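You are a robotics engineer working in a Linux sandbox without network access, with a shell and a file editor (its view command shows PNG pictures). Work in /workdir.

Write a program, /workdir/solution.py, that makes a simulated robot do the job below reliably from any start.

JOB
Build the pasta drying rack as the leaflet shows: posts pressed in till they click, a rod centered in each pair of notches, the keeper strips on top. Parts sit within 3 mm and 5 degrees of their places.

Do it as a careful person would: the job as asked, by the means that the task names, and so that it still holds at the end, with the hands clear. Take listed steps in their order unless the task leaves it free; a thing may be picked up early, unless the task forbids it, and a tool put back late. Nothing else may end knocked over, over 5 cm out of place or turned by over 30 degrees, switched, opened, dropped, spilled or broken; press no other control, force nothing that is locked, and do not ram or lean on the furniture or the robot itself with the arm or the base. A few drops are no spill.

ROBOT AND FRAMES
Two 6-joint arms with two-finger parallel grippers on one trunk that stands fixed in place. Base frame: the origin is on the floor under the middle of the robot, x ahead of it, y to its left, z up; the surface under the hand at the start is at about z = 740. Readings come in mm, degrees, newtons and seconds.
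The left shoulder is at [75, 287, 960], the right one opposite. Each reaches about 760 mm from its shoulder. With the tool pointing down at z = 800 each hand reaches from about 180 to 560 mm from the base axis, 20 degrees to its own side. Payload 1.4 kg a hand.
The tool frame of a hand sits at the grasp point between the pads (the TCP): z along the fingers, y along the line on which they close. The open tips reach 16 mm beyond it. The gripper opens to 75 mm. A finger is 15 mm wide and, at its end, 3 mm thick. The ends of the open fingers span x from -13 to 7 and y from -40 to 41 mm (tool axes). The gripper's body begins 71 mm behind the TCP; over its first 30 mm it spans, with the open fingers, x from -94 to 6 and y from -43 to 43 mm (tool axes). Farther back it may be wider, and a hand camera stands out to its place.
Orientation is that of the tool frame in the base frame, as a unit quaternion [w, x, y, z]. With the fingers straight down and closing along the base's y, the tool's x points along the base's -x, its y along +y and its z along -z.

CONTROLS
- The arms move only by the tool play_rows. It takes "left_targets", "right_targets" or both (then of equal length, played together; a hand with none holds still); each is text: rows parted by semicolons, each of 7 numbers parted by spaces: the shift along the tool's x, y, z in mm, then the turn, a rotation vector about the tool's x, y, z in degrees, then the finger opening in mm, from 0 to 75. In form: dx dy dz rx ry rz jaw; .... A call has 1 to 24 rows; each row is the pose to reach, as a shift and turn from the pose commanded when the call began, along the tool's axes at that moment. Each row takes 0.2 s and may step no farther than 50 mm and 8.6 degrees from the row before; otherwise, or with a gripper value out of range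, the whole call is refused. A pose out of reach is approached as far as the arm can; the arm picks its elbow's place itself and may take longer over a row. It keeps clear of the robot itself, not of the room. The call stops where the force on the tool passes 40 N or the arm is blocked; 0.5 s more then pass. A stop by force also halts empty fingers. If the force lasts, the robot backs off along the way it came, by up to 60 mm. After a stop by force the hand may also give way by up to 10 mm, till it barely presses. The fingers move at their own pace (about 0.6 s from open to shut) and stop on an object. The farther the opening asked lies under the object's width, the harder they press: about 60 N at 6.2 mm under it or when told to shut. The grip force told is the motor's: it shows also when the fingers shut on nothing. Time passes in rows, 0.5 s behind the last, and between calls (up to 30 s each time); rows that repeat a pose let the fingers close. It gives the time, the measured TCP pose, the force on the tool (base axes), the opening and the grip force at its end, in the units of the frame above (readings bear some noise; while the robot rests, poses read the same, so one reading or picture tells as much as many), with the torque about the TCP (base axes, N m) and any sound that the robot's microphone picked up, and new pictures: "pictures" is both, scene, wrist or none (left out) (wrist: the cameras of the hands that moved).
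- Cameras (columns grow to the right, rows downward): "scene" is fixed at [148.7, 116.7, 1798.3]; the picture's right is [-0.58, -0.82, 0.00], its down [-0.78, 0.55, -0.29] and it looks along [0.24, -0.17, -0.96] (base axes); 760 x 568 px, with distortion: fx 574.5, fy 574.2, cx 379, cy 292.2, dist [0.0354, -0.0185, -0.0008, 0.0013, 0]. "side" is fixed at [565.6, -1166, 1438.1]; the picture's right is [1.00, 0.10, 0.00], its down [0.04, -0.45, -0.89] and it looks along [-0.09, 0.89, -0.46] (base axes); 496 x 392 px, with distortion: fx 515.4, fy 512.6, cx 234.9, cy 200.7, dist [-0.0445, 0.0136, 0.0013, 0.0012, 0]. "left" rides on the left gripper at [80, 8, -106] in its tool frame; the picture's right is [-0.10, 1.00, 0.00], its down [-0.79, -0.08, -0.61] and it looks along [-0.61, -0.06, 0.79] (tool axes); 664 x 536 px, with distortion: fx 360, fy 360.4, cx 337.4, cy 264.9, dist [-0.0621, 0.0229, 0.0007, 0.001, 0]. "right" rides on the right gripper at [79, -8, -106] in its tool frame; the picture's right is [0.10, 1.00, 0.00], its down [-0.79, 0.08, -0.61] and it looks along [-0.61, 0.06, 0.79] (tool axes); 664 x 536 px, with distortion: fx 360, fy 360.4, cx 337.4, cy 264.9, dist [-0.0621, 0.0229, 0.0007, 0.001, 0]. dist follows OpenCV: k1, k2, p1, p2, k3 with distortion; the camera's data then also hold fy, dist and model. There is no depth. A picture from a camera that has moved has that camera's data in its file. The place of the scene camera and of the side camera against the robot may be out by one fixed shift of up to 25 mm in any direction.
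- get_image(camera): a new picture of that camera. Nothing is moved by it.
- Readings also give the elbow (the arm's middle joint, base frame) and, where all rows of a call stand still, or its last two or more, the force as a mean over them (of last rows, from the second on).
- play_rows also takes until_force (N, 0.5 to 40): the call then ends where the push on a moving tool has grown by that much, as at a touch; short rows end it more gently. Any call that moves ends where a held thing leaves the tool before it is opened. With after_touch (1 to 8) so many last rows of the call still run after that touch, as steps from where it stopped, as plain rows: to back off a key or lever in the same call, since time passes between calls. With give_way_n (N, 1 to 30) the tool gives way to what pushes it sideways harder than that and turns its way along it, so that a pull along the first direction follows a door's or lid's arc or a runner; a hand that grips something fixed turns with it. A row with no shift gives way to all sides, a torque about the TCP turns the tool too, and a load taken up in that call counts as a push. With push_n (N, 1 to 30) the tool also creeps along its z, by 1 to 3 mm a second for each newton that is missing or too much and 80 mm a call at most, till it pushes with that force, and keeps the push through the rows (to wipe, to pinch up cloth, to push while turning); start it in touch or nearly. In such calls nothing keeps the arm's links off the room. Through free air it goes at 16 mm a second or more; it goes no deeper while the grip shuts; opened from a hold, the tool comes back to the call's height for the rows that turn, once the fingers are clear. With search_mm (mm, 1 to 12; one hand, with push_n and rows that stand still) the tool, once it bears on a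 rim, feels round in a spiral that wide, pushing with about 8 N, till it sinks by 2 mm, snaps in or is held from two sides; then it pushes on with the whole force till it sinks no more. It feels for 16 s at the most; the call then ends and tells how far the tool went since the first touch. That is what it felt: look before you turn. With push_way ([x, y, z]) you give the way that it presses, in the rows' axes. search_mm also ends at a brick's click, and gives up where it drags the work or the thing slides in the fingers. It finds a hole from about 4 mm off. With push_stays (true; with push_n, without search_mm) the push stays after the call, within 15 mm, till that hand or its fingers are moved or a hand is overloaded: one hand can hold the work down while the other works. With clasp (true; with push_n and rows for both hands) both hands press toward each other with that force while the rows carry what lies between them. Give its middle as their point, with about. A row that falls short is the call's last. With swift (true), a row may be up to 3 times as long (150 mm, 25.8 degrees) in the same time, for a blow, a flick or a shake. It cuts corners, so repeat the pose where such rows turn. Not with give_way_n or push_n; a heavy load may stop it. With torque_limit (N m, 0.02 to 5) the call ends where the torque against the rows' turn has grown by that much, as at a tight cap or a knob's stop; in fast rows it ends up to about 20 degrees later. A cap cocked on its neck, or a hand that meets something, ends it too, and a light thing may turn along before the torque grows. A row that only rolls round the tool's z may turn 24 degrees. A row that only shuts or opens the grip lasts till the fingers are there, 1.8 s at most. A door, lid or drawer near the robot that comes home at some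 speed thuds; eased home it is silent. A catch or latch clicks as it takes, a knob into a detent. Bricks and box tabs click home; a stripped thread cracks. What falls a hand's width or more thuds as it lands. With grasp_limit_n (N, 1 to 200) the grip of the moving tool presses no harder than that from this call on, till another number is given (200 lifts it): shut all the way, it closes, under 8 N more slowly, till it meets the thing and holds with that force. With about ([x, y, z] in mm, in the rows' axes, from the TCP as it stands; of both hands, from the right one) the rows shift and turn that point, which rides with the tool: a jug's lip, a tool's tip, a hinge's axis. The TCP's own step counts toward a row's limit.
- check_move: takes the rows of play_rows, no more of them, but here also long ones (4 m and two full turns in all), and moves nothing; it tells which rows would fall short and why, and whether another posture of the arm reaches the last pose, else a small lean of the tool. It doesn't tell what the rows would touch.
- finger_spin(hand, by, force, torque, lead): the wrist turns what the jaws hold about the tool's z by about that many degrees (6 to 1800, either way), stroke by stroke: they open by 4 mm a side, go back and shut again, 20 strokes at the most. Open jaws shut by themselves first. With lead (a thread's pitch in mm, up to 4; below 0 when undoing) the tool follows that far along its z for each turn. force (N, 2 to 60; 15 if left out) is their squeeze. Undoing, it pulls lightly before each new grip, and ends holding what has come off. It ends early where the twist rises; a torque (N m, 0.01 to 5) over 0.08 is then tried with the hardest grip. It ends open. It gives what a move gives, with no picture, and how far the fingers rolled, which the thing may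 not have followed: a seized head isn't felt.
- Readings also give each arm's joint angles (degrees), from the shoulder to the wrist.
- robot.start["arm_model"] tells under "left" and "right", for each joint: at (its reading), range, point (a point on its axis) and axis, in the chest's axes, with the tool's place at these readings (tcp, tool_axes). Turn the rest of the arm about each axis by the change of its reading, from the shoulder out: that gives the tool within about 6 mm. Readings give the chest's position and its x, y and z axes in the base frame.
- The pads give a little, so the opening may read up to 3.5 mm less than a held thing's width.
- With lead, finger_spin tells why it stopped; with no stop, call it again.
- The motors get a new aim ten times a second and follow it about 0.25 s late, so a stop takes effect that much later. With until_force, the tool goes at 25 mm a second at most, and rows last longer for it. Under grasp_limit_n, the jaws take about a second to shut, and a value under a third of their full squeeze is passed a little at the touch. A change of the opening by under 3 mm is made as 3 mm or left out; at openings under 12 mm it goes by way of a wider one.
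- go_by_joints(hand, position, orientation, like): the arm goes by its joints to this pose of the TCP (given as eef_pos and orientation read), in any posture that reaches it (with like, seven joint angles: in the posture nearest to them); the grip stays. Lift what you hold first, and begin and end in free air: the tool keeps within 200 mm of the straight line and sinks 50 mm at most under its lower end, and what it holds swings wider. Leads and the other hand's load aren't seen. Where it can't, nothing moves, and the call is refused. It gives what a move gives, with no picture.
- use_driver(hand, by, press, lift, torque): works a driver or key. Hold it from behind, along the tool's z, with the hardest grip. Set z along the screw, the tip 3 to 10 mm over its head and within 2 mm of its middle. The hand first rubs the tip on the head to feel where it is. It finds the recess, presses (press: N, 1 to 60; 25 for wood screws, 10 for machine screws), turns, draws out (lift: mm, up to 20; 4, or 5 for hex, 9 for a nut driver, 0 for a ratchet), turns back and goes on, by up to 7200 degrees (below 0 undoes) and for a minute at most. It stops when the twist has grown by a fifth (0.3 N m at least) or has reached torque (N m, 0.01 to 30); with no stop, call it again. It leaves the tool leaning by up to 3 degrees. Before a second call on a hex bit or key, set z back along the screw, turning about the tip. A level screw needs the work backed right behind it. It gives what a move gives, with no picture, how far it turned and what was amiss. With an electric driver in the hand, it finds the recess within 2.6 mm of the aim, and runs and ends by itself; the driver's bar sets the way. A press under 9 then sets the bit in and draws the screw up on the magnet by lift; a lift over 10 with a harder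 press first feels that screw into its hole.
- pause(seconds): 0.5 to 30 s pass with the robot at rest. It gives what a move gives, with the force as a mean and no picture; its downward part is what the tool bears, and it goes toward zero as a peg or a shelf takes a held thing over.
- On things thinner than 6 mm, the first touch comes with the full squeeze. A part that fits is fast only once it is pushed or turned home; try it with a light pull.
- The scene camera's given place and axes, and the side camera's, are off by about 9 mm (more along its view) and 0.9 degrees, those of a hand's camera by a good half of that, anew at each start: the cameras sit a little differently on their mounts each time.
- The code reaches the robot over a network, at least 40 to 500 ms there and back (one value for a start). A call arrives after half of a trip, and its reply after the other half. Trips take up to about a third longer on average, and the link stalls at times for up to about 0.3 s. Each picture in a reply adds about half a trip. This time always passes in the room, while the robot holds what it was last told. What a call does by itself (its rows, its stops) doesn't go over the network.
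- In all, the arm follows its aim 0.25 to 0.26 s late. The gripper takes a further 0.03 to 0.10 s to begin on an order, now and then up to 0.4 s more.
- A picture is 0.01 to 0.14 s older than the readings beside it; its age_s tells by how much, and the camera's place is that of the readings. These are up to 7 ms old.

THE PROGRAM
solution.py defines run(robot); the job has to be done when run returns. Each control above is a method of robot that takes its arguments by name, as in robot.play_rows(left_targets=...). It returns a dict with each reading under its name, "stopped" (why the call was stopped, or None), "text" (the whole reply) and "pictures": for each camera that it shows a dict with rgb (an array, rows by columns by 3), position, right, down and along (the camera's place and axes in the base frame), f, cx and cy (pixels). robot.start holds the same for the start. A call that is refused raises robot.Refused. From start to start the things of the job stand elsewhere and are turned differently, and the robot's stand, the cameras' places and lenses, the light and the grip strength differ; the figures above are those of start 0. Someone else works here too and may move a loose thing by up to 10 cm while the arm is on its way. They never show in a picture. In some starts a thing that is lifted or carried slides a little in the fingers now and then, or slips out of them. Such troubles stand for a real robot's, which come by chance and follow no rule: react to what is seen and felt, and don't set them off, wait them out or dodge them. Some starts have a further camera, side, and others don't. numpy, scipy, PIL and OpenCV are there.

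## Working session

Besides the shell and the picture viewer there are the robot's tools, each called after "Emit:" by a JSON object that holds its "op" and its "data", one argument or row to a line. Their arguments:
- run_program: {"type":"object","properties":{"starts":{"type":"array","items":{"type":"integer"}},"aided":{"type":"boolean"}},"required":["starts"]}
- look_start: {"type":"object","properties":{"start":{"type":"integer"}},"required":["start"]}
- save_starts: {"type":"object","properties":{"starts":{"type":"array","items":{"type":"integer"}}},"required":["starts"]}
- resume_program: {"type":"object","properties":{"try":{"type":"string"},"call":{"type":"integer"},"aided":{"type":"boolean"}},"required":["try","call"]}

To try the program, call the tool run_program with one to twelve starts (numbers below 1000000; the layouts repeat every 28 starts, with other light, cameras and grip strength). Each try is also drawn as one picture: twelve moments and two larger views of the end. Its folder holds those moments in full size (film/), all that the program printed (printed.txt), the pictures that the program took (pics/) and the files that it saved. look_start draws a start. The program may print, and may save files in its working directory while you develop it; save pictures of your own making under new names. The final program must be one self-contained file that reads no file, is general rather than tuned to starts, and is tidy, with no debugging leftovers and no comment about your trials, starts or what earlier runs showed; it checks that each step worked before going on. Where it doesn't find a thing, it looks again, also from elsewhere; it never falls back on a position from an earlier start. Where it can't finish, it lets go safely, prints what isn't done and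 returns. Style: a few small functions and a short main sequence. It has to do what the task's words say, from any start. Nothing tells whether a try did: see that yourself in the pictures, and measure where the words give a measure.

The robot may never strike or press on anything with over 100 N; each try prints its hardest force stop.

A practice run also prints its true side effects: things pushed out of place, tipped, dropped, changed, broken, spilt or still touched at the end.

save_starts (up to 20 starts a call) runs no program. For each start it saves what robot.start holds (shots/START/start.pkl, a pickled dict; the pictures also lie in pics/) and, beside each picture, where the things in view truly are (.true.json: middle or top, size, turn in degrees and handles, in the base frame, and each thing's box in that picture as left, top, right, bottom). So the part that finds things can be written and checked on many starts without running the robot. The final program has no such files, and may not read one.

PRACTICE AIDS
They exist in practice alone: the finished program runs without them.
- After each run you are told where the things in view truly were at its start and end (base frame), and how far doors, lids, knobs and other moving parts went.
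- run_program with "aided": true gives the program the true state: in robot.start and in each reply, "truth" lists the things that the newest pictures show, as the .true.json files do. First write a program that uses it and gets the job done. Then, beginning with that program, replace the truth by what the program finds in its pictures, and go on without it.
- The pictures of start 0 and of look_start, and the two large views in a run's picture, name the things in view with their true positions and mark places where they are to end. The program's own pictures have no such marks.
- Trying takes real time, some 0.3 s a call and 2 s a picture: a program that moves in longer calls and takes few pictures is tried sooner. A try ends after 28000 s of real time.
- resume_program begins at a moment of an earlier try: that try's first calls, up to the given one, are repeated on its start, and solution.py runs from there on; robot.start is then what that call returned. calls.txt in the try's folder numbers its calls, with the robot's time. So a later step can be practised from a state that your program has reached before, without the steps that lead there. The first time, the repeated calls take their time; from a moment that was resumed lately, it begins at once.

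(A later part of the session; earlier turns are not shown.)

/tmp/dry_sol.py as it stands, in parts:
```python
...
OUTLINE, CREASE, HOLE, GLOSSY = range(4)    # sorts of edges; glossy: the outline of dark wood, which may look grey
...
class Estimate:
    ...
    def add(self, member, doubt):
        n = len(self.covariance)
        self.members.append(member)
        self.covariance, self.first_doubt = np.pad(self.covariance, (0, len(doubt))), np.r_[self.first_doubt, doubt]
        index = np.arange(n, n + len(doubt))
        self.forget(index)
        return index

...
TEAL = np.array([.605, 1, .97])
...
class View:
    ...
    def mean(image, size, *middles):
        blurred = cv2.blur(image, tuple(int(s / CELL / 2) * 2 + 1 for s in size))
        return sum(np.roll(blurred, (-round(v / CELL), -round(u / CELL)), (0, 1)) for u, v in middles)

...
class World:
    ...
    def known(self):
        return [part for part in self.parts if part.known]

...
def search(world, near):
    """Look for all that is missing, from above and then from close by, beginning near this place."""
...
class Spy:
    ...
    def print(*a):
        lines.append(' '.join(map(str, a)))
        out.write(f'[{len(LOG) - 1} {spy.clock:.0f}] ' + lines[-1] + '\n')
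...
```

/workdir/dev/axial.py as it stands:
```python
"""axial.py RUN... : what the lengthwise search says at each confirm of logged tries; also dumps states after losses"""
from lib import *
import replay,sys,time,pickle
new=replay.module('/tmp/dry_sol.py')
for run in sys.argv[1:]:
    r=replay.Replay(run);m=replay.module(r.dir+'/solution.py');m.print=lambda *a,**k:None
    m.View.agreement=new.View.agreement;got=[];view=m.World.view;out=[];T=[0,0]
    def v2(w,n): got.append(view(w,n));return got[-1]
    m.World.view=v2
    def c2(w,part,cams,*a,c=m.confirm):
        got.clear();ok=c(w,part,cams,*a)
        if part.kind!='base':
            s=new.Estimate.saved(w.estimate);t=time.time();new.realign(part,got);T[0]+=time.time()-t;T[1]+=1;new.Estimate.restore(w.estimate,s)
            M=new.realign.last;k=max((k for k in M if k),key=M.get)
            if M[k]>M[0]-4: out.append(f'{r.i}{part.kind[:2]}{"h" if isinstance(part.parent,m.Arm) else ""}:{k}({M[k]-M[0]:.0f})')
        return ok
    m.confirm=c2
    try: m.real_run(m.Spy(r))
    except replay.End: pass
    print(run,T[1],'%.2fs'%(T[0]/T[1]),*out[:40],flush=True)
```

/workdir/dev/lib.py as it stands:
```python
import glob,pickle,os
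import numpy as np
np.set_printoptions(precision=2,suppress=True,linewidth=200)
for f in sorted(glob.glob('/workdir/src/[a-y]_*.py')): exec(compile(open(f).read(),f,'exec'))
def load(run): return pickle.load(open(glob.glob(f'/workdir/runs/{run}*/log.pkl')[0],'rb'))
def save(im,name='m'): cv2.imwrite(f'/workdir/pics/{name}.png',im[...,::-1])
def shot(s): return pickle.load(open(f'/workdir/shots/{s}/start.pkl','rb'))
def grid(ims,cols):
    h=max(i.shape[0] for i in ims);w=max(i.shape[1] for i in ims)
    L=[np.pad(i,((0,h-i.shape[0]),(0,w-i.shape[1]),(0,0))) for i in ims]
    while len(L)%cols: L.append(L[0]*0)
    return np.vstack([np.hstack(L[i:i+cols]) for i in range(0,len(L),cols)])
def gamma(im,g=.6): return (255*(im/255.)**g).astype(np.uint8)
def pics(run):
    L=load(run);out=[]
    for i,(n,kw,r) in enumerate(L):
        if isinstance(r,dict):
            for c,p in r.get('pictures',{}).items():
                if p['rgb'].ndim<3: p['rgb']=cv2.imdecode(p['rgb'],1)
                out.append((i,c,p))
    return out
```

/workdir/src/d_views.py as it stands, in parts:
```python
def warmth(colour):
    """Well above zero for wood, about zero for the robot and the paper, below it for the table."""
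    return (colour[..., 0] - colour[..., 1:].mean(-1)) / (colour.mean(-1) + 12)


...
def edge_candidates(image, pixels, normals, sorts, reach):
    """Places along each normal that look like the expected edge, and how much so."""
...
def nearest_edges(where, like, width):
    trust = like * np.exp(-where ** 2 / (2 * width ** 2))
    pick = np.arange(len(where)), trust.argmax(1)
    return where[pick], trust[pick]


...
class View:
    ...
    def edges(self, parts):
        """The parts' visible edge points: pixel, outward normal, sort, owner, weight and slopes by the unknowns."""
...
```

```bash
cd /workdir/runs; cat /tmp/a1.txt /tmp/a2.txt; grep -l "slipped out" */dev.txt | while read f; do echo "== $f"; grep -n -B0 "slipped out\|DROPPED" $f | cut -c1-120 | head -8; done | head -120
```

```text
017_start53 114 0.34s 72poh:-8(-3)
017_start46 112 0.37s 75poh:-8(1) 296poh:-16(-3)
018_start55 115 0.34s 515ro:-8(-3) 528roh:-60(28) 536roh:-60(29) 540roh:-60(49) 548roh:-60(53) 552roh:-68(31) 560roh:-68(32) 565ro:-68(28) 818st:4(-3)
017_start47 113 0.37s 57poh:4(-2) 80poh:-4(-4) 563roh:4(1) 568ro:4(1) 690ro:-8(1)
== 018_start35/dev.txt
123:[45 114] DROPPED post [ 607.24 -321.06  935.98]
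124:[46 115] fill: a part has slipped out
--
239:[88 221] DROPPED post [ 469.02 -297.28  811.84]
240:[89 223] fill: a part has slipped out
== 018_start40/dev.txt
128:[42 102] DROPPED post [ 454.88 -402.55  861.39]
129:[43 103] fill: a part has slipped out
--
371:[486 762] DROPPED post [ 407.89 -203.36  800.71]
372:[487 763] fill: a part has slipped out
== 018_start41/dev.txt
122:[46 116] DROPPED post [388.71 180.89 874.48]
123:[47 118] fill: a part has slipped out
--
229:[85 202] DROPPED post [ 388.32 -256.01  812.53]
230:[86 203] fill: a part has slipped out
--
1044:[522 1016] DROPPED rail [263.87 195.39 967.68]
1045:[523 1017] bring_base_near: a part has slipped out
== 018_start43/dev.txt
821:[1371 1936] DROPPED rod [539.95 330.63 958.49]
822:[1372 1937] fill: a part has slipped out
--
900:[1495 2109] DROPPED rod [ 450.82  246.16 1091.15]
901:[1496 2111] fill: a part has slipped out
== 018_start45/dev.txt
229:[258 558] DROPPED rail [180.47 -51.76 997.54]
230:[259 559] fill: a part has slipped out
== 018_start48/dev.txt
333:[413 704] DROPPED rod [ 337.49  -20.29 1157.41]
334:[414 706] fill: a part has slipped out
== 018_start51/dev.txt
135:[78 154] DROPPED post [395.71 -18.77 799.8 ]
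--
225:[247 442] DROPPED post [ 571.78  207.67 1011.75]
226:[248 444] fill: a part has slipped out
== 018_start54/dev.txt
142:[82 178] DROPPED post [ 448.91 -109.92  802.27]
--
187:[163 317] DROPPED rail [451.21 285.5  945.14]
188:[164 318] bring_base_near: a part has slipped out
--
263:[304 543] DROPPED post [408.11 -90.3  781.14]
== 018_start55/dev.txt
341:[411 805] DROPPED rod [420.28 401.49 866.29]
342:[412 806] fill: a part has slipped out
--
373:[456 895] DROPPED rod [342.42 348.87 806.28]
374:[457 896] fill: a part has slipped out
--
410:[505 987] DROPPED rod [ 505.11  268.57 1078.43]
411:[506 988] fill: a part has slipped out
== 018_start56/dev.txt
212:[224 501] DROPPED post [443.91 118.18 819.68]
213:[225 503] fill: a part has slipped out
--
252:[280 614] DROPPED post [ 411.45 -165.65  789.16]
== 018_start59/dev.txt
399:[514 838] DROPPED rod [ 401.02   92.   1118.71]
400:[515 839] fill: a part has slipped out
```

```bash
cd /workdir/runs; python - <<'E'
import re,glob,ast,numpy as np
R={}
for f in glob.glob('017_*/dev.txt'):
    for l in open(f):
        m=re.search(r"confirm (\w+) (\(.*?\)|\[.*?\]) (\[\[.*\]\]) \[(.*)\]",l)
        if m:
            c=np.array(ast.literal_eval(m[3])).sum(0);rk=[float(x) for x in m[4].split()]
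            R.setdefault(m[1],[]).append(((c[1]+10)/max(c[0],1),(rk[1]+10)/max(rk[0],1)))
for k,v in R.items():
    v=np.array(v);print(k,len(v),np.percentile(v[:,0],[1,3,10,25,50]).round(2),np.percentile(v[:,1],[1,3,10,25,50]).round(2))
E
```

```text
post 397 [0.67 0.71 0.82 0.9  0.96] [0.88 0.9  0.94 0.98 1.  ]
rail 227 [0.2  0.21 0.22 0.91 0.97] [0.88 0.88 0.91 0.93 0.95]
base 10 [0.94 0.95 0.97 1.   1.01] [0.84 0.84 0.85 0.87 0.92]
rod 507 [0.61 0.86 0.92 0.95 0.99] [0.85 0.86 0.88 0.9  0.91]
strip 152 [0.3  0.31 0.34 0.38 0.87] [0.61 0.61 0.62 0.68 0.89]
```

```bash
cd /workdir/runs; python - <<'E'
import re,glob,ast,numpy as np
for f in sorted(glob.glob('017_*/dev.txt')):
    R={}
    for l in open(f):
        m=re.search(r"confirm (\w+) (\(.*?\)|\[.*?\]) (\[\[.*\]\]) \[(.*)\]",l)
        if m:
            c=np.array(ast.literal_eval(m[3])).sum(0);rk=[float(x) for x in m[4].split()]
            R.setdefault(m[1],[]).append(((c[1]+10)/max(c[0],1),(rk[1]+10)/max(rk[0],1)))
    print(f[:12],*[f'{k} {len(v)} {np.min(v,0).round(2)}' for k,v in R.items()])
E
grep -v "^\[[0-9]* [0-9]*\]  " 017_start43*/dev.txt | tail -20; pgrep -af axial; free -m
```

```text
017_start29/ post 34 [0.83 0.95] rail 18 [0.85 0.92] base 1 [1.   0.98] rod 51 [0.84 0.85] strip 57 [0.3  0.61]
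017_start30/ post 34 [0.67 0.93] rail 18 [0.86 0.92] base 1 [1.01 0.86] rod 48 [0.14 0.87] strip 10 [0.75 0.87]
017_start38/ post 33 [0.62 0.84] rail 18 [0.92 0.87] base 1 [1.02 0.97] rod 52 [0.59 0.9 ] strip 10 [0.81 0.91]
017_start41/ post 28 [0.74 0.88] rail 23 [0.2 0.9]
017_start42/ post 35 [0.65 0.84] rail 18 [0.84 0.88] base 1 [1.02 0.9 ] rod 48 [0.87 0.85] strip 10 [0.73 0.85]
017_start43/ post 34 [0.8  0.91] rail 15 [0.86 0.87] base 1 [0.94 0.94]
017_start45/ post 28 [0.87 0.97] rail 27 [0.21 0.92] rod 57 [0.78 0.81] strip 10 [0.76 0.87]
017_start46/ post 35 [0.74 0.89] rail 18 [0.83 0.91] strip 14 [0.82 0.89] base 1 [1.02 0.84] rod 46 [0.21 0.85]
017_start47/ post 32 [0.67 0.95] rail 18 [0.88 0.89] base 1 [1.02 0.95] rod 54 [0.14 0.87] strip 10 [0.78 0.87]
017_start50/ post 36 [0.79 0.96] rail 18 [0.9  0.94] base 1 [0.97 0.87] rod 53 [0.35 0.87] strip 10 [0.77 0.89]
017_start52/ post 35 [0.73 0.96] rail 18 [0.9  0.93] base 1 [1.   0.89] rod 45 [0.94 0.87] strip 10 [0.82 0.9 ]
017_start53/ post 33 [0.69 0.94] rail 18 [0.92 0.93] base 1 [1.02 0.98] rod 53 [0.89 0.88] strip 11 [0.53 0.88]
[105 205] press right 12.4 37.51204555234806 [-0.94  0.   -0.34]
[125 243] press left 12.5 37.52275665252402 [-0.94 -0.32 -0.12]
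[139 267] berth [443.44  34.58] [350.    44.58] 84.11240968460835 89.11240841048767 3.024509277073429 18.223585679038802 [ 176. -577.  878.  617.]
[139 267] aside rail right 1.1 [ 415.29 -485.63  751.  ] 1.7
[162 313] aside rail left 0.3 [407.69 301.5  775.02] 2.1
[183 353] pull [(np.float64(4.5), array([70.,  0.,  0.]), array([-0.57, -0.53,  0.63])), (np.float64(5.2), array([50.,  0.,  0.]), array([-0.5 ,  0.66, -0.56]))]
[217 410] pulled [-0.64 -2.44 -0.14 -0.05 -0.02 -0.17]
[217 410] fill post [160. -62.] right 2.5 [175.   0.   0.] [-0.64  0.   -0.77] t 410.4
[248 463] fill post [-160.  -62.] right 1.1 [175.   0.   0.] [-0.87  0.   -0.5 ] t 462.9
[299 545] press right 13.8 33.337936987673736 [-0.94  0.   -0.34]
[320 586] press left 13.2 35.653327749586694 [-0.94 -0.34 -0.06]
[336 612] fill rail [  0. -62.] right 3.2 [8.28 0.   9.2 ] [ 0.64  0.   -0.77] t 611.6
[366 657] fill rail [ 0. 62.] left 2.1 [-9.35  0.    9.5 ] [-0.57  0.   -0.82] t 656.9
[381 688] fill: a move ended early: stopped in row 7 (left hand): the held thing left the tool; the commanded pose is now the measured one
[413 782] fill: no way to bring a rail to its place
[444 875] fill: no way to bring a rail to its place
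[477 978] fill: no way to bring a rail to its place
[510 1091] fill: no way to bring a rail to its place
[543 1195] fill: no way to bring a rail to its place
[608 1394] Not done: 1 rails to place, 9 rods to place, 2 strips to place
               total        used        free      shared  buff/cache   available
Mem:            3984        1449        2406          13         367        2534
Swap:              0           0           0
```

```bash
cd /workdir/runs; pkill -f axial.py; grep -n "fill strip" -A45 017_start29*/dev.txt | cut -c1-170 | head -120
```

```text
513:[715 1170] fill strip [  0. -62.] right 4.3 [36.91  0.   14.2 ] [-0.64  0.   -0.77] t 1169.9
514-[715 1170]   watch left 88 7.8
515-[719 1180]   confirm strip ('right', 'scene') [[98, 93], [75, 74]] [847. 777.]
516-[723 1186]   grasp miss [ 1.7  -0.12  0.25 -0.12  0.48 -0.05]
517-[724 1187]   shut [ 1.88  0.28  0.12 -0.29  0.5  -0.04] 21.0
518-[727 1190]   confirm strip ('right', 'scene') [[53, 51], [57, 55]] [831. 759.]
519-[727 1190]   in hand [39.06  0.1  13.59] [-0.64 -0.   -0.77] 21.0
520-[732 1198]   confirm strip ('left', 'right', 'scene') [[155, 0], [53, 48], [41, 36]] [2420. 1479.]
521-[732 1198]   confirm strip ('left', 'right', 'scene') [[154, 0], [53, 47], [41, 36]] [2423. 1479.]
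522-[732 1198]   confirm strip ('left', 'right', 'scene') [[154, 0], [53, 47], [40, 36]] [2424. 1482.]
523-[732 1198]   in hand [39.11  0.18 13.6 ] [-0.64 -0.   -0.77] 21.0
524-[737 1210]   over [ 0.75 24.23] [ 0.03 -0.15  0.1 ]
525-[738 1212]   down 11 [ 0.63 11.61] [5.4 3.4 1.3]
526-[739 1213]   down -1.5 [ 1.34 -0.23] [5.7 3.6 1.8]
527-[742 1213]   confirm strip ('left', 'right', 'scene') [[122, 0], [49, 32], [25, 18]] [1892. 1272.]
528-[742 1213]   confirm strip ('left', 'right', 'scene') [[141, 0], [51, 37], [25, 18]] [1891. 1272.]
529-[742 1213]   confirm strip ('left', 'right', 'scene') [[126, 0], [47, 32], [25, 17]] [1892. 1275.]
530-[742 1213]   in hand [39.73  0.07 13.08] [-0.63 -0.   -0.77] 21.0
531-[743 1220]   down 38 [ 1.34 36.29] [-5.2 -2.2 -4.5]
532-[746 1220]   confirm strip ('left', 'right', 'scene') [[155, 0], [53, 46], [38, 35]] [2327. 1415.]
533-[746 1220]   confirm strip ('left', 'right', 'scene') [[160, 0], [53, 47], [38, 35]] [2328. 1417.]
534-[746 1220]   confirm strip ('left', 'right', 'scene') [[152, 0], [52, 47], [37, 34]] [2328. 1418.]
535-[746 1220]   in hand [39.25  0.16 13.53] [-0.64 -0.01 -0.77] 21.0
536-[749 1229]   over [ 1.05 23.68] [-0.12 -0.19 -0.05]
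537-[750 1231]   down 11 [ 0.52 12.16] [6.2 4.2 2.4]
538-[751 1232]   down -1.5 [0.86 0.04] [5.1 3.8 2.9]
539-[754 1232]   confirm strip ('left', 'right', 'scene') [[129, 0], [49, 34], [32, 25]] [1917. 1292.]
540-[754 1232]   confirm strip ('left', 'right', 'scene') [[139, 0], [50, 39], [32, 25]] [1915. 1291.]
541-[754 1232]   confirm strip ('left', 'right', 'scene') [[128, 0], [49, 36], [32, 25]] [1915. 1290.]
542-[754 1232]   in hand [39.7   0.28 13.09] [-0.63 -0.01 -0.77] 21.0
543-[755 1238]   down 38 [ 1.13 36.18] [-6.8 -4.1 -4.9]
544-[758 1238]   confirm strip ('left', 'right', 'scene') [[156, 0], [53, 46], [38, 34]] [2331. 1422.]
545-[758 1238]   confirm strip ('left', 'right', 'scene') [[156, 0], [52, 44], [38, 34]] [2329. 1420.]
546-[758 1238]   confirm strip ('left', 'right', 'scene') [[156, 0], [52, 44], [38, 34]] [2330. 1422.]
547-[758 1238]   in hand [39.15  0.29 13.44] [-0.64 -0.02 -0.77] 21.0
548-[761 1246]   over [ 0.57 23.61] [ 0.03 -0.01 -0.03]
549-[762 1248]   down 11 [ 0.73 11.19] [5.2 3.6 1.3]
550-[763 1250]   down -1.5 [0.82 0.93] [7.1 4.9 1.8]
551-[766 1250]   confirm strip ('left', 'right', 'scene') [[141, 0], [50, 38], [34, 25]] [1914. 1278.]
552-[766 1250]   confirm strip ('left', 'right', 'scene') [[143, 0], [49, 37], [34, 25]] [1911. 1275.]
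553-[766 1250]   confirm strip ('left', 'right', 'scene') [[103, 0], [48, 32], [33, 25]] [2039. 1272.]
554-[766 1250]   in hand [39.88  0.4  12.49] [-0.63 -0.02 -0.77] 21.0
555-[767 1255]   down 38 [ 0.78 37.78] [-4.9 -3.4 -4.8]
556-[770 1255]   confirm strip ('left', 'right', 'scene') [[155, 0], [52, 46], [39, 36]] [2324. 1431.]
557-[770 1255]   confirm strip ('left', 'right', 'scene') [[157, 0], [52, 45], [39, 36]] [2322. 1429.]
558-[770 1255]   confirm strip ('left', 'right', 'scene') [[157, 0], [52, 46], [39, 36]] [2323. 1431.]
--
624:[823 1338] fill strip [  0. -62.] left 4.1 [13.09  0.   14.2 ] [ 0.64  0.   -0.77] t 1338.5
625-[823 1338]   watch right 152 8.9
626-[828 1352]   confirm strip ('left', 'scene') [[89, 76], [46, 39]] [1558. 1425.]
627-[831 1357]   grasp miss [-0.08 -0.25  0.31  0.2   0.21 -0.08]
628-[832 1358]   shut [ 0.51  0.2   2.    0.05  0.03 -0.15] 21.0
629-[835 1360]   confirm strip ('left', 'scene') [[52, 50], [45, 41]] [1349. 1204.]
630-[835 1360]   in hand [13.57  0.08 11.18] [ 0.62  0.   -0.78] 21.0
631-[839 1365]   confirm strip ('right', 'left', 'scene') [[141, 133], [52, 52], [51, 44]] [2104. 1890.]
632-[839 1365]   in hand [13.5   0.08 11.23] [ 0.62  0.   -0.78] 21.0
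633-[842 1370]   over [ 0.88 25.32] [ 0.12 -0.06 -0.1 ]
634-[843 1372]   down 11 [0.9  9.46] [ 6.1 -2.6  1.5]
635-[844 1373]   down -1.5 [1.41 0.54] [ 7.3 -3.3  6.5]
636-[847 1373]   confirm strip ('right', 'left', 'scene') [[118, 103], [49, 42], [55, 42]] [1891. 1694.]
637-[847 1373]   in hand [13.7   0.13 11.2 ] [ 0.62  0.   -0.78] 21.0
638-[852 1378]   confirm strip ('right', 'left', 'scene') [[158, 131], [92, 75], [57, 50]] [2315. 2110.]
639-[852 1378]   sits strip 0.6 -0.32 True
640:[852 1378] fill strip [ 0. 62.] right 1.9 [-10.15   0.    14.5 ] [ 0.57  0.   -0.82] t 1377.6
641-[852 1378]   watch left 90 8.8
642-[857 1391]   confirm strip ('right', 'scene') [[102, 99], [60, 53]] [1048.  964.]
643-[860 1396]   grasp miss [ 0.98 -0.03  0.08 -0.17 -0.05 -0.03]
644-[861 1397]   shut [ 0.92 -0.11  0.13 -0.16 -0.05 -0.02] 21.0
645-[864 1399]   confirm strip ('right', 'scene') [[54, 51], [57, 48]] [1039.  958.]
646-[864 1399]   in hand [-11.32  -0.12  14.53] [ 0.58  0.   -0.82] 21.0
647-[869 1410]   confirm strip ('left', 'right', 'scene') [[60, 57], [55, 48], [43, 43]] [1971. 1469.]
648-[869 1410]   in hand [-11.81   0.03  14.02] [ 0.57  0.   -0.82] 21.0
649-[872 1415]   over [ 0.69 24.88] [0.35 0.25 0.01]
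650-[873 1417]   down 11 [ 0.82 15.47] [2.5 3.6 4.2]
651-[874 1418]   down -1.5 [0.99 1.71] [4.1 4.8 3.5]
652-[877 1418]   confirm strip ('left', 'right', 'scene') [[44, 41], [52, 44], [25, 24]] [1820. 1348.]
653-[877 1418]   in hand [-12.12   0.01  14.11] [ 0.58  0.   -0.82] 21.0
654-[882 1423]   confirm strip ('left', 'right', 'scene') [[60, 52], [95, 80], [47, 40]] [2226. 1717.]
655-[882 1423]   sits strip 0.47 0.08 True
656-[882 1423]   watch left 71 10.0
657-[884 1428]   watch right 71 8.2
658-[886 1431]   sits strip 0.53 0.01 True
659-[886 1431]   sits strip 0.48 0.23 True
660-[886 1431]   sits post 0.34 0.19 True
661-[886 1431]   sits post 0.27 0.3 True
662-[886 1431]   sits post 0.05 0.12 True
663-[886 1431]   sits post 0.06 0.27 True
664-[886 1431]   sits rail 0.45 0.17 True
665-[886 1431]   sits strip 0.53 0.01 True
666-[886 1431]   sits rail 0.65 0.14 True
667-[886 1431]   sits strip 0.48 0.23 True
668-[886 1431]   sits rod 1.01 -0.38 True
669-[886 1431]   sits rod 1.12 -0.27 True
670-[886 1431]   sits rod 0.54 -0.33 True
671-[886 1431]   sits rod 0.63 -0.42 True
672-[886 1431]   sits rod 1.02 -0.49 True
673-[886 1431]   sits rod 1.37 -0.12 True
674-[886 1431]   sits rod 0.85 -0.47 True
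675-[886 1431]   sits rod 0.7 -0.35 True
676-[886 1431]   sits rod 1.41 -0.4 True
677-[889 1443] The rack is built.
```

```bash
cd /workdir/dev; export PYTHONPATH=$PYTHONPATH:/workdir/dev OMP_NUM_THREADS=1 OPENBLAS_NUM_THREADS=1; cat show.py; timeout 500 python show.py 017_start29 730 867
```

```text
"""show.py run i j k ... : overlays of the fits for the pictures of these calls"""
from lib import *
import replay,sys
want=[int(a) for a in sys.argv[2:]];ims={}
def hook(m,v,i,t):
    for k in want:
        if np.array_equal(v.picture['rgb'][::50,::50],P[k]):
            im=replay.overlay(m,v);im=cv2.resize(im,(664,536),interpolation=cv2.INTER_AREA);cv2.putText(im,str(k),(5,25),0,.8,(255,255,0),2);ims[k]=im
P={i:p['rgb'][::50,::50] for i,c,p in pics(sys.argv[1]) if i in want}
replay.go(sys.argv[1],max(want)+4,hook)
for i,c,p in pics(sys.argv[1]):
    if i in want and i not in ims: ims[i]=cv2.resize(gamma(p['rgb'],.75),(664,536))
im=grid([ims[k] for k in want],3 if len(want)>4 else 2);save(im)
```

View /workdir/pics/m.png

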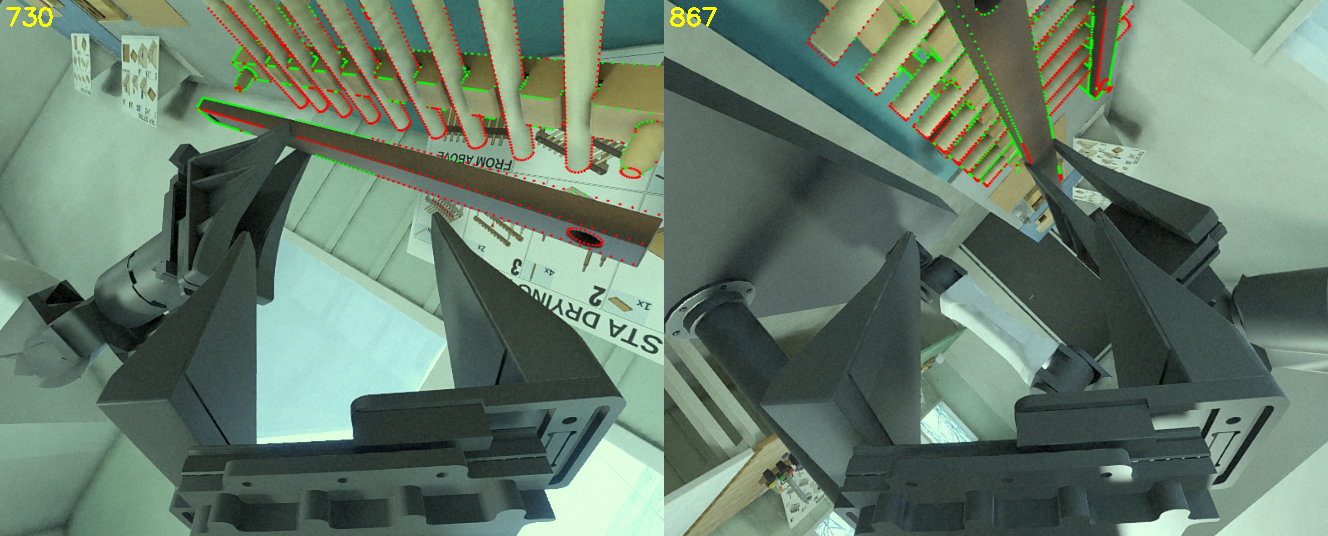

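```bash
cd /workdir/dev; export PYTHONPATH=$PYTHONPATH:/workdir/dev OMP_NUM_THREADS=1 OPENBLAS_NUM_THREADS=1
cat > cast.py <<'E'
from lib import *
import sys
for run in sys.argv[1:]:
    G={}
    for i,c,p in pics(run):
        image=p['rgb'].astype(np.float32)
        table=image[(warmth(image)<-.22)&(image[...,1]>.8*image[...,2])]
        if len(table)>8000:
            col=np.median(table,0);G.setdefault(c,[]).append([*(TEAL*col[1]/col)[::2],len(table)/1000])
    for c,g in G.items():
        g=np.array(g);print(run,c,len(g),'first6',np.median(g[1:7,:2],0),'R',np.percentile(g[:,0],[0,5,25,50,75,95,100]),'B',np.percentile(g[:,1],[0,5,25,50,75,95,100]))
E
python cast.py 017_start29 017_start30 017_start46 017_start53 017_start47
```

```text
017_start29 scene 134 first6 [1.13 0.93] R [1.11 1.12 1.12 1.13 1.13 1.14 1.15] B [0.89 0.91 0.92 0.93 0.93 0.94 0.94]
017_start29 right 86 first6 [1.08 0.94] R [0.98 1.01 1.06 1.08 1.11 1.14 1.17] B [0.88 0.89 0.91 0.93 0.94 0.96 0.97]
017_start29 left 125 first6 [1.13 0.91] R [0.79 0.8  1.11 1.15 1.18 1.21 1.23] B [0.8  0.81 0.88 0.89 0.9  0.91 0.92]
017_start29 side 1 first6 [nan nan] R [0.95 0.95 0.95 0.95 0.95 0.95 0.95] B [0.98 0.98 0.98 0.98 0.98 0.98 0.98]
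017_start30 scene 111 first6 [0.97 1.02] R [0.96 0.96 0.97 0.97 0.98 0.99 0.99] B [1.02 1.02 1.03 1.03 1.03 1.04 1.04]
017_start30 right 84 first6 [0.95 0.96] R [0.89 0.93 0.97 0.98 1.   1.02 1.04] B [0.93 0.94 0.95 0.96 0.98 0.99 1.02]
017_start30 left 105 first6 [0.95 1.01] R [0.86 0.93 0.97 0.98 1.   1.03 1.05] B [0.95 0.96 0.97 0.99 1.01 1.02 1.03]
017_start30 side 1 first6 [nan nan] R [1.01 1.01 1.01 1.01 1.01 1.01 1.01] B [1. 1. 1. 1. 1. 1. 1.]
017_start46 scene 114 first6 [1.01 0.98] R [0.98 1.   1.01 1.02 1.03 1.04 1.04] B [0.97 0.97 0.97 0.98 0.98 0.98 0.98]
017_start46 right 88 first6 [1.04 0.96] R [0.97 1.   1.04 1.06 1.07 1.1  1.13] B [0.95 0.96 0.96 0.97 0.98 0.99 1.01]
017_start46 left 103 first6 [0.98 0.96] R [0.82 0.9  0.97 0.99 1.   1.02 1.04] B [0.94 0.96 0.97 0.98 0.98 0.99 1.  ]
017_start46 side 1 first6 [nan nan] R [1.1 1.1 1.1 1.1 1.1 1.1 1.1] B [0.99 0.99 0.99 0.99 0.99 0.99 0.99]
017_start53 scene 116 first6 [1.   1.03] R [0.98 0.99 1.   1.01 1.01 1.03 1.04] B [1.01 1.02 1.02 1.03 1.03 1.03 1.04]
017_start53 right 74 first6 [0.91 1.  ] R [0.83 0.88 0.9  0.93 0.94 0.97 1.  ] B [0.97 0.98 0.99 1.01 1.01 1.03 1.03]
017_start53 left 112 first6 [0.98 1.  ] R [0.89 0.95 0.98 1.   1.01 1.03 1.05] B [0.92 0.97 0.99 1.   1.01 1.02 1.02]
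017_start53 side 1 first6 [nan nan] R [0.99 0.99 0.99 0.99 0.99 0.99 0.99] B [0.99 0.99 0.99 0.99 0.99 0.99 0.99]
017_start47 scene 115 first6 [0.97 1.  ] R [0.95 0.97 0.97 0.98 0.99 0.99 1.01] B [0.98 0.99 0.99 1.   1.   1.   1.01]
017_start47 right 81 first6 [0.93 0.99] R [0.89 0.91 0.93 0.95 0.97 0.99 1.  ] B [0.93 0.95 0.97 0.98 1.   1.01 1.02]
017_start47 left 105 first6 [0.96 1.01] R [0.87 0.91 0.94 0.96 0.97 0.98 1.01] B [0.94 0.97 0.98 1.01 1.03 1.05 1.05]
017_start47 side 1 first6 [nan nan] R [0.92 0.92 0.92 0.92 0.92 0.92 0.92] B [1.04 1.04 1.04 1.04 1.04 1.04 1.04]
numpy/_core/fromnumeric.py:3860: RuntimeWarning: Mean of empty slice.
  return _methods._mean(a, axis=axis, dtype=dtype,
numpy/_core/_methods.py:136: RuntimeWarning: invalid value encountered in divide
  ret = um.true_divide(
```

```bash
cd /workdir/dev; export PYTHONPATH=$PYTHONPATH:/workdir/dev OMP_NUM_THREADS=1 OPENBLAS_NUM_THREADS=1
cat > cast2.py <<'E'
from lib import *
import sys,replay
for run in sys.argv[1:]:
    H={};seen=set();out=[]
    def hook(m,v,i,t):
        key=v.picture['rgb'][::40,::40].tobytes()
        if key in seen or not v.world.known(): return
        seen.add(key);image=v.picture['rgb'].astype(np.float32)
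        table=image[(warmth(image)<-.22)&(image[...,1]>.8*image[...,2])];h=H.setdefault(id(v.camera),[])
        if len(table)>8000: col=np.median(table,0);h.append(TEAL*col[1]/col)
        px,n,sort,o,wt,J=v.edges([p for p in v.world.parts if p.known])
        if len(px)<20 or not h: return
        g=np.clip(np.median(h,0),.85,1.2);row=[v.camera.parent is None,(wt*(sort!=CREASE)).sum()]
        for im in (v.image,image*g.astype(np.float32),image*(g*[1.03,1,1]).astype(np.float32)):
            miss,tr=nearest_edges(*edge_candidates(im,px,n,sort,4),.8);row.append((wt*(sort!=CREASE))@((tr>.12)&(abs(miss)<1.3)))
        out.append(row)
    replay.go(run,None,hook);o=np.array(out)
    for s in (0,1):
        a=o[o[:,0]==s];r=a[:,2:]/np.maximum(a[:,1:2],1);print(run,'scene' if s else 'hand',len(a),'mean',r.mean(0).round(3),'p3',np.percentile(r,3,0).round(2),'worse>5%',(r[:,1]<r[:,0]-.05).sum(),'better',(r[:,1]>r[:,0]+.05).sum(),flush=True)
E
(timeout 560 python cast2.py 017_start29 017_start47 > /tmp/c1.txt 2>&1 &); timeout 560 python cast2.py 017_start46 017_start30; sleep 30; cat /tmp/c1.txt
```

```text
017_start46 hand 190 mean [0.9  0.9  0.91] p3 [0.74 0.77 0.79] worse>5% 0 better 6
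017_start46 scene 113 mean [0.95 0.95 0.95] p3 [0.9 0.9 0.9] worse>5% 0 better 0
017_start30 hand 184 mean [0.91 0.92 0.92] p3 [0.72 0.73 0.76] worse>5% 2 better 6
017_start30 scene 110 mean [0.92 0.92 0.92] p3 [0.87 0.87 0.87] worse>5% 0 better 0
017_start29 hand 228 mean [0.87 0.92 0.92] p3 [0.27 0.79 0.8 ] worse>5% 0 better 38
017_start29 scene 133 mean [0.93 0.93 0.93] p3 [0.88 0.88 0.88] worse>5% 0 better 0
```

```bash
cd /workdir/runs; for f in $(grep -l "left the tool" */dev.txt); do echo "== $f"; grep -v "^\[[0-9]* [0-9]*\]  " $f | grep -B1 -A3 "left the tool" | cut -c1-150; done; ls -d 0* | cut -c1-3 | sort | uniq -c | tr '\n' ' '
```

```text
== 017_start43/dev.txt
[366 657] fill rail [ 0. 62.] left 2.1 [-9.35  0.    9.5 ] [-0.57  0.   -0.82] t 656.9
[381 688] fill: a move ended early: stopped in row 7 (left hand): the held thing left the tool; the commanded pose is now the measured one
[413 782] fill: no way to bring a rail to its place
[444 875] fill: no way to bring a rail to its place
[477 978] fill: no way to bring a rail to its place
== 018_start43/dev.txt
[29 80] fill post [160.  62.] right 2.3 [175.   0.   0.] [-0.64  0.   -0.77] t 79.9
[45 110] fill: a move ended early: stopped in row 6 (right hand): the held thing left the tool; the commanded pose is now the measured one
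[49 118] fill post [160.  62.] right 5.4 [154.26   0.     8.44] [ 0.09  0.   -1.  ] t 118.0
[98 193] fill post [-160.   62.] right 1.1 [175.   0.   0.] [-0.87  0.   -0.5 ] t 192.8
[136 260] press right 12.5 37.42006582696351 [-0.94  0.   -0.34]
== 018_start45/dev.txt
[264 572] fill rail [  0. -62.] left 4.5 [-8.28  0.    9.2 ] [-0.64  0.   -0.77] t 572.3
[277 610] fill: a move ended early: stopped in row 7 (left hand): the held thing left the tool; the commanded pose is now the measured one
[284 635] fill rail [  0. -62.] left 4.5 [-8.28  0.    9.2 ] [-0.64  0.   -0.77] t 634.8
[384 814] fill: a rail does not go in
[384 814] aside rail left 0.0 [530.33 480.01 751.  ] 4.4
== 018_start51/dev.txt
[162 294] aside rail left 0.3 [384.39 481.02 775.07] 3.3
[172 313] bring_base_near: a move ended early: stopped in row 7 (left hand): the held thing left the tool; the commanded pose is now the measured one
[177 321] berth [458.69 140.65] [350.   160.65] 90.47192029359724 90.47192029359724 3.4844135717620577 21.170371372480652 [ 182. -430.  878.  764.]
[177 321] aside rail left 0.3 [384.34 481.01 775.06] 3.3
[198 360] pull [(np.float64(3.6), array([50.,  0.,  0.]), array([-0.57,  0.81,  0.14])), (np.float64(4.0), array([50.,  0.,  0.]), array([-0.5 ,  0.66
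      1 003       1 004       1 005       1 006       2 007       1 008       1 009       1 010       1 011       1 012       3 013      10 014      12 015       1 016      12 017      12 018 
```

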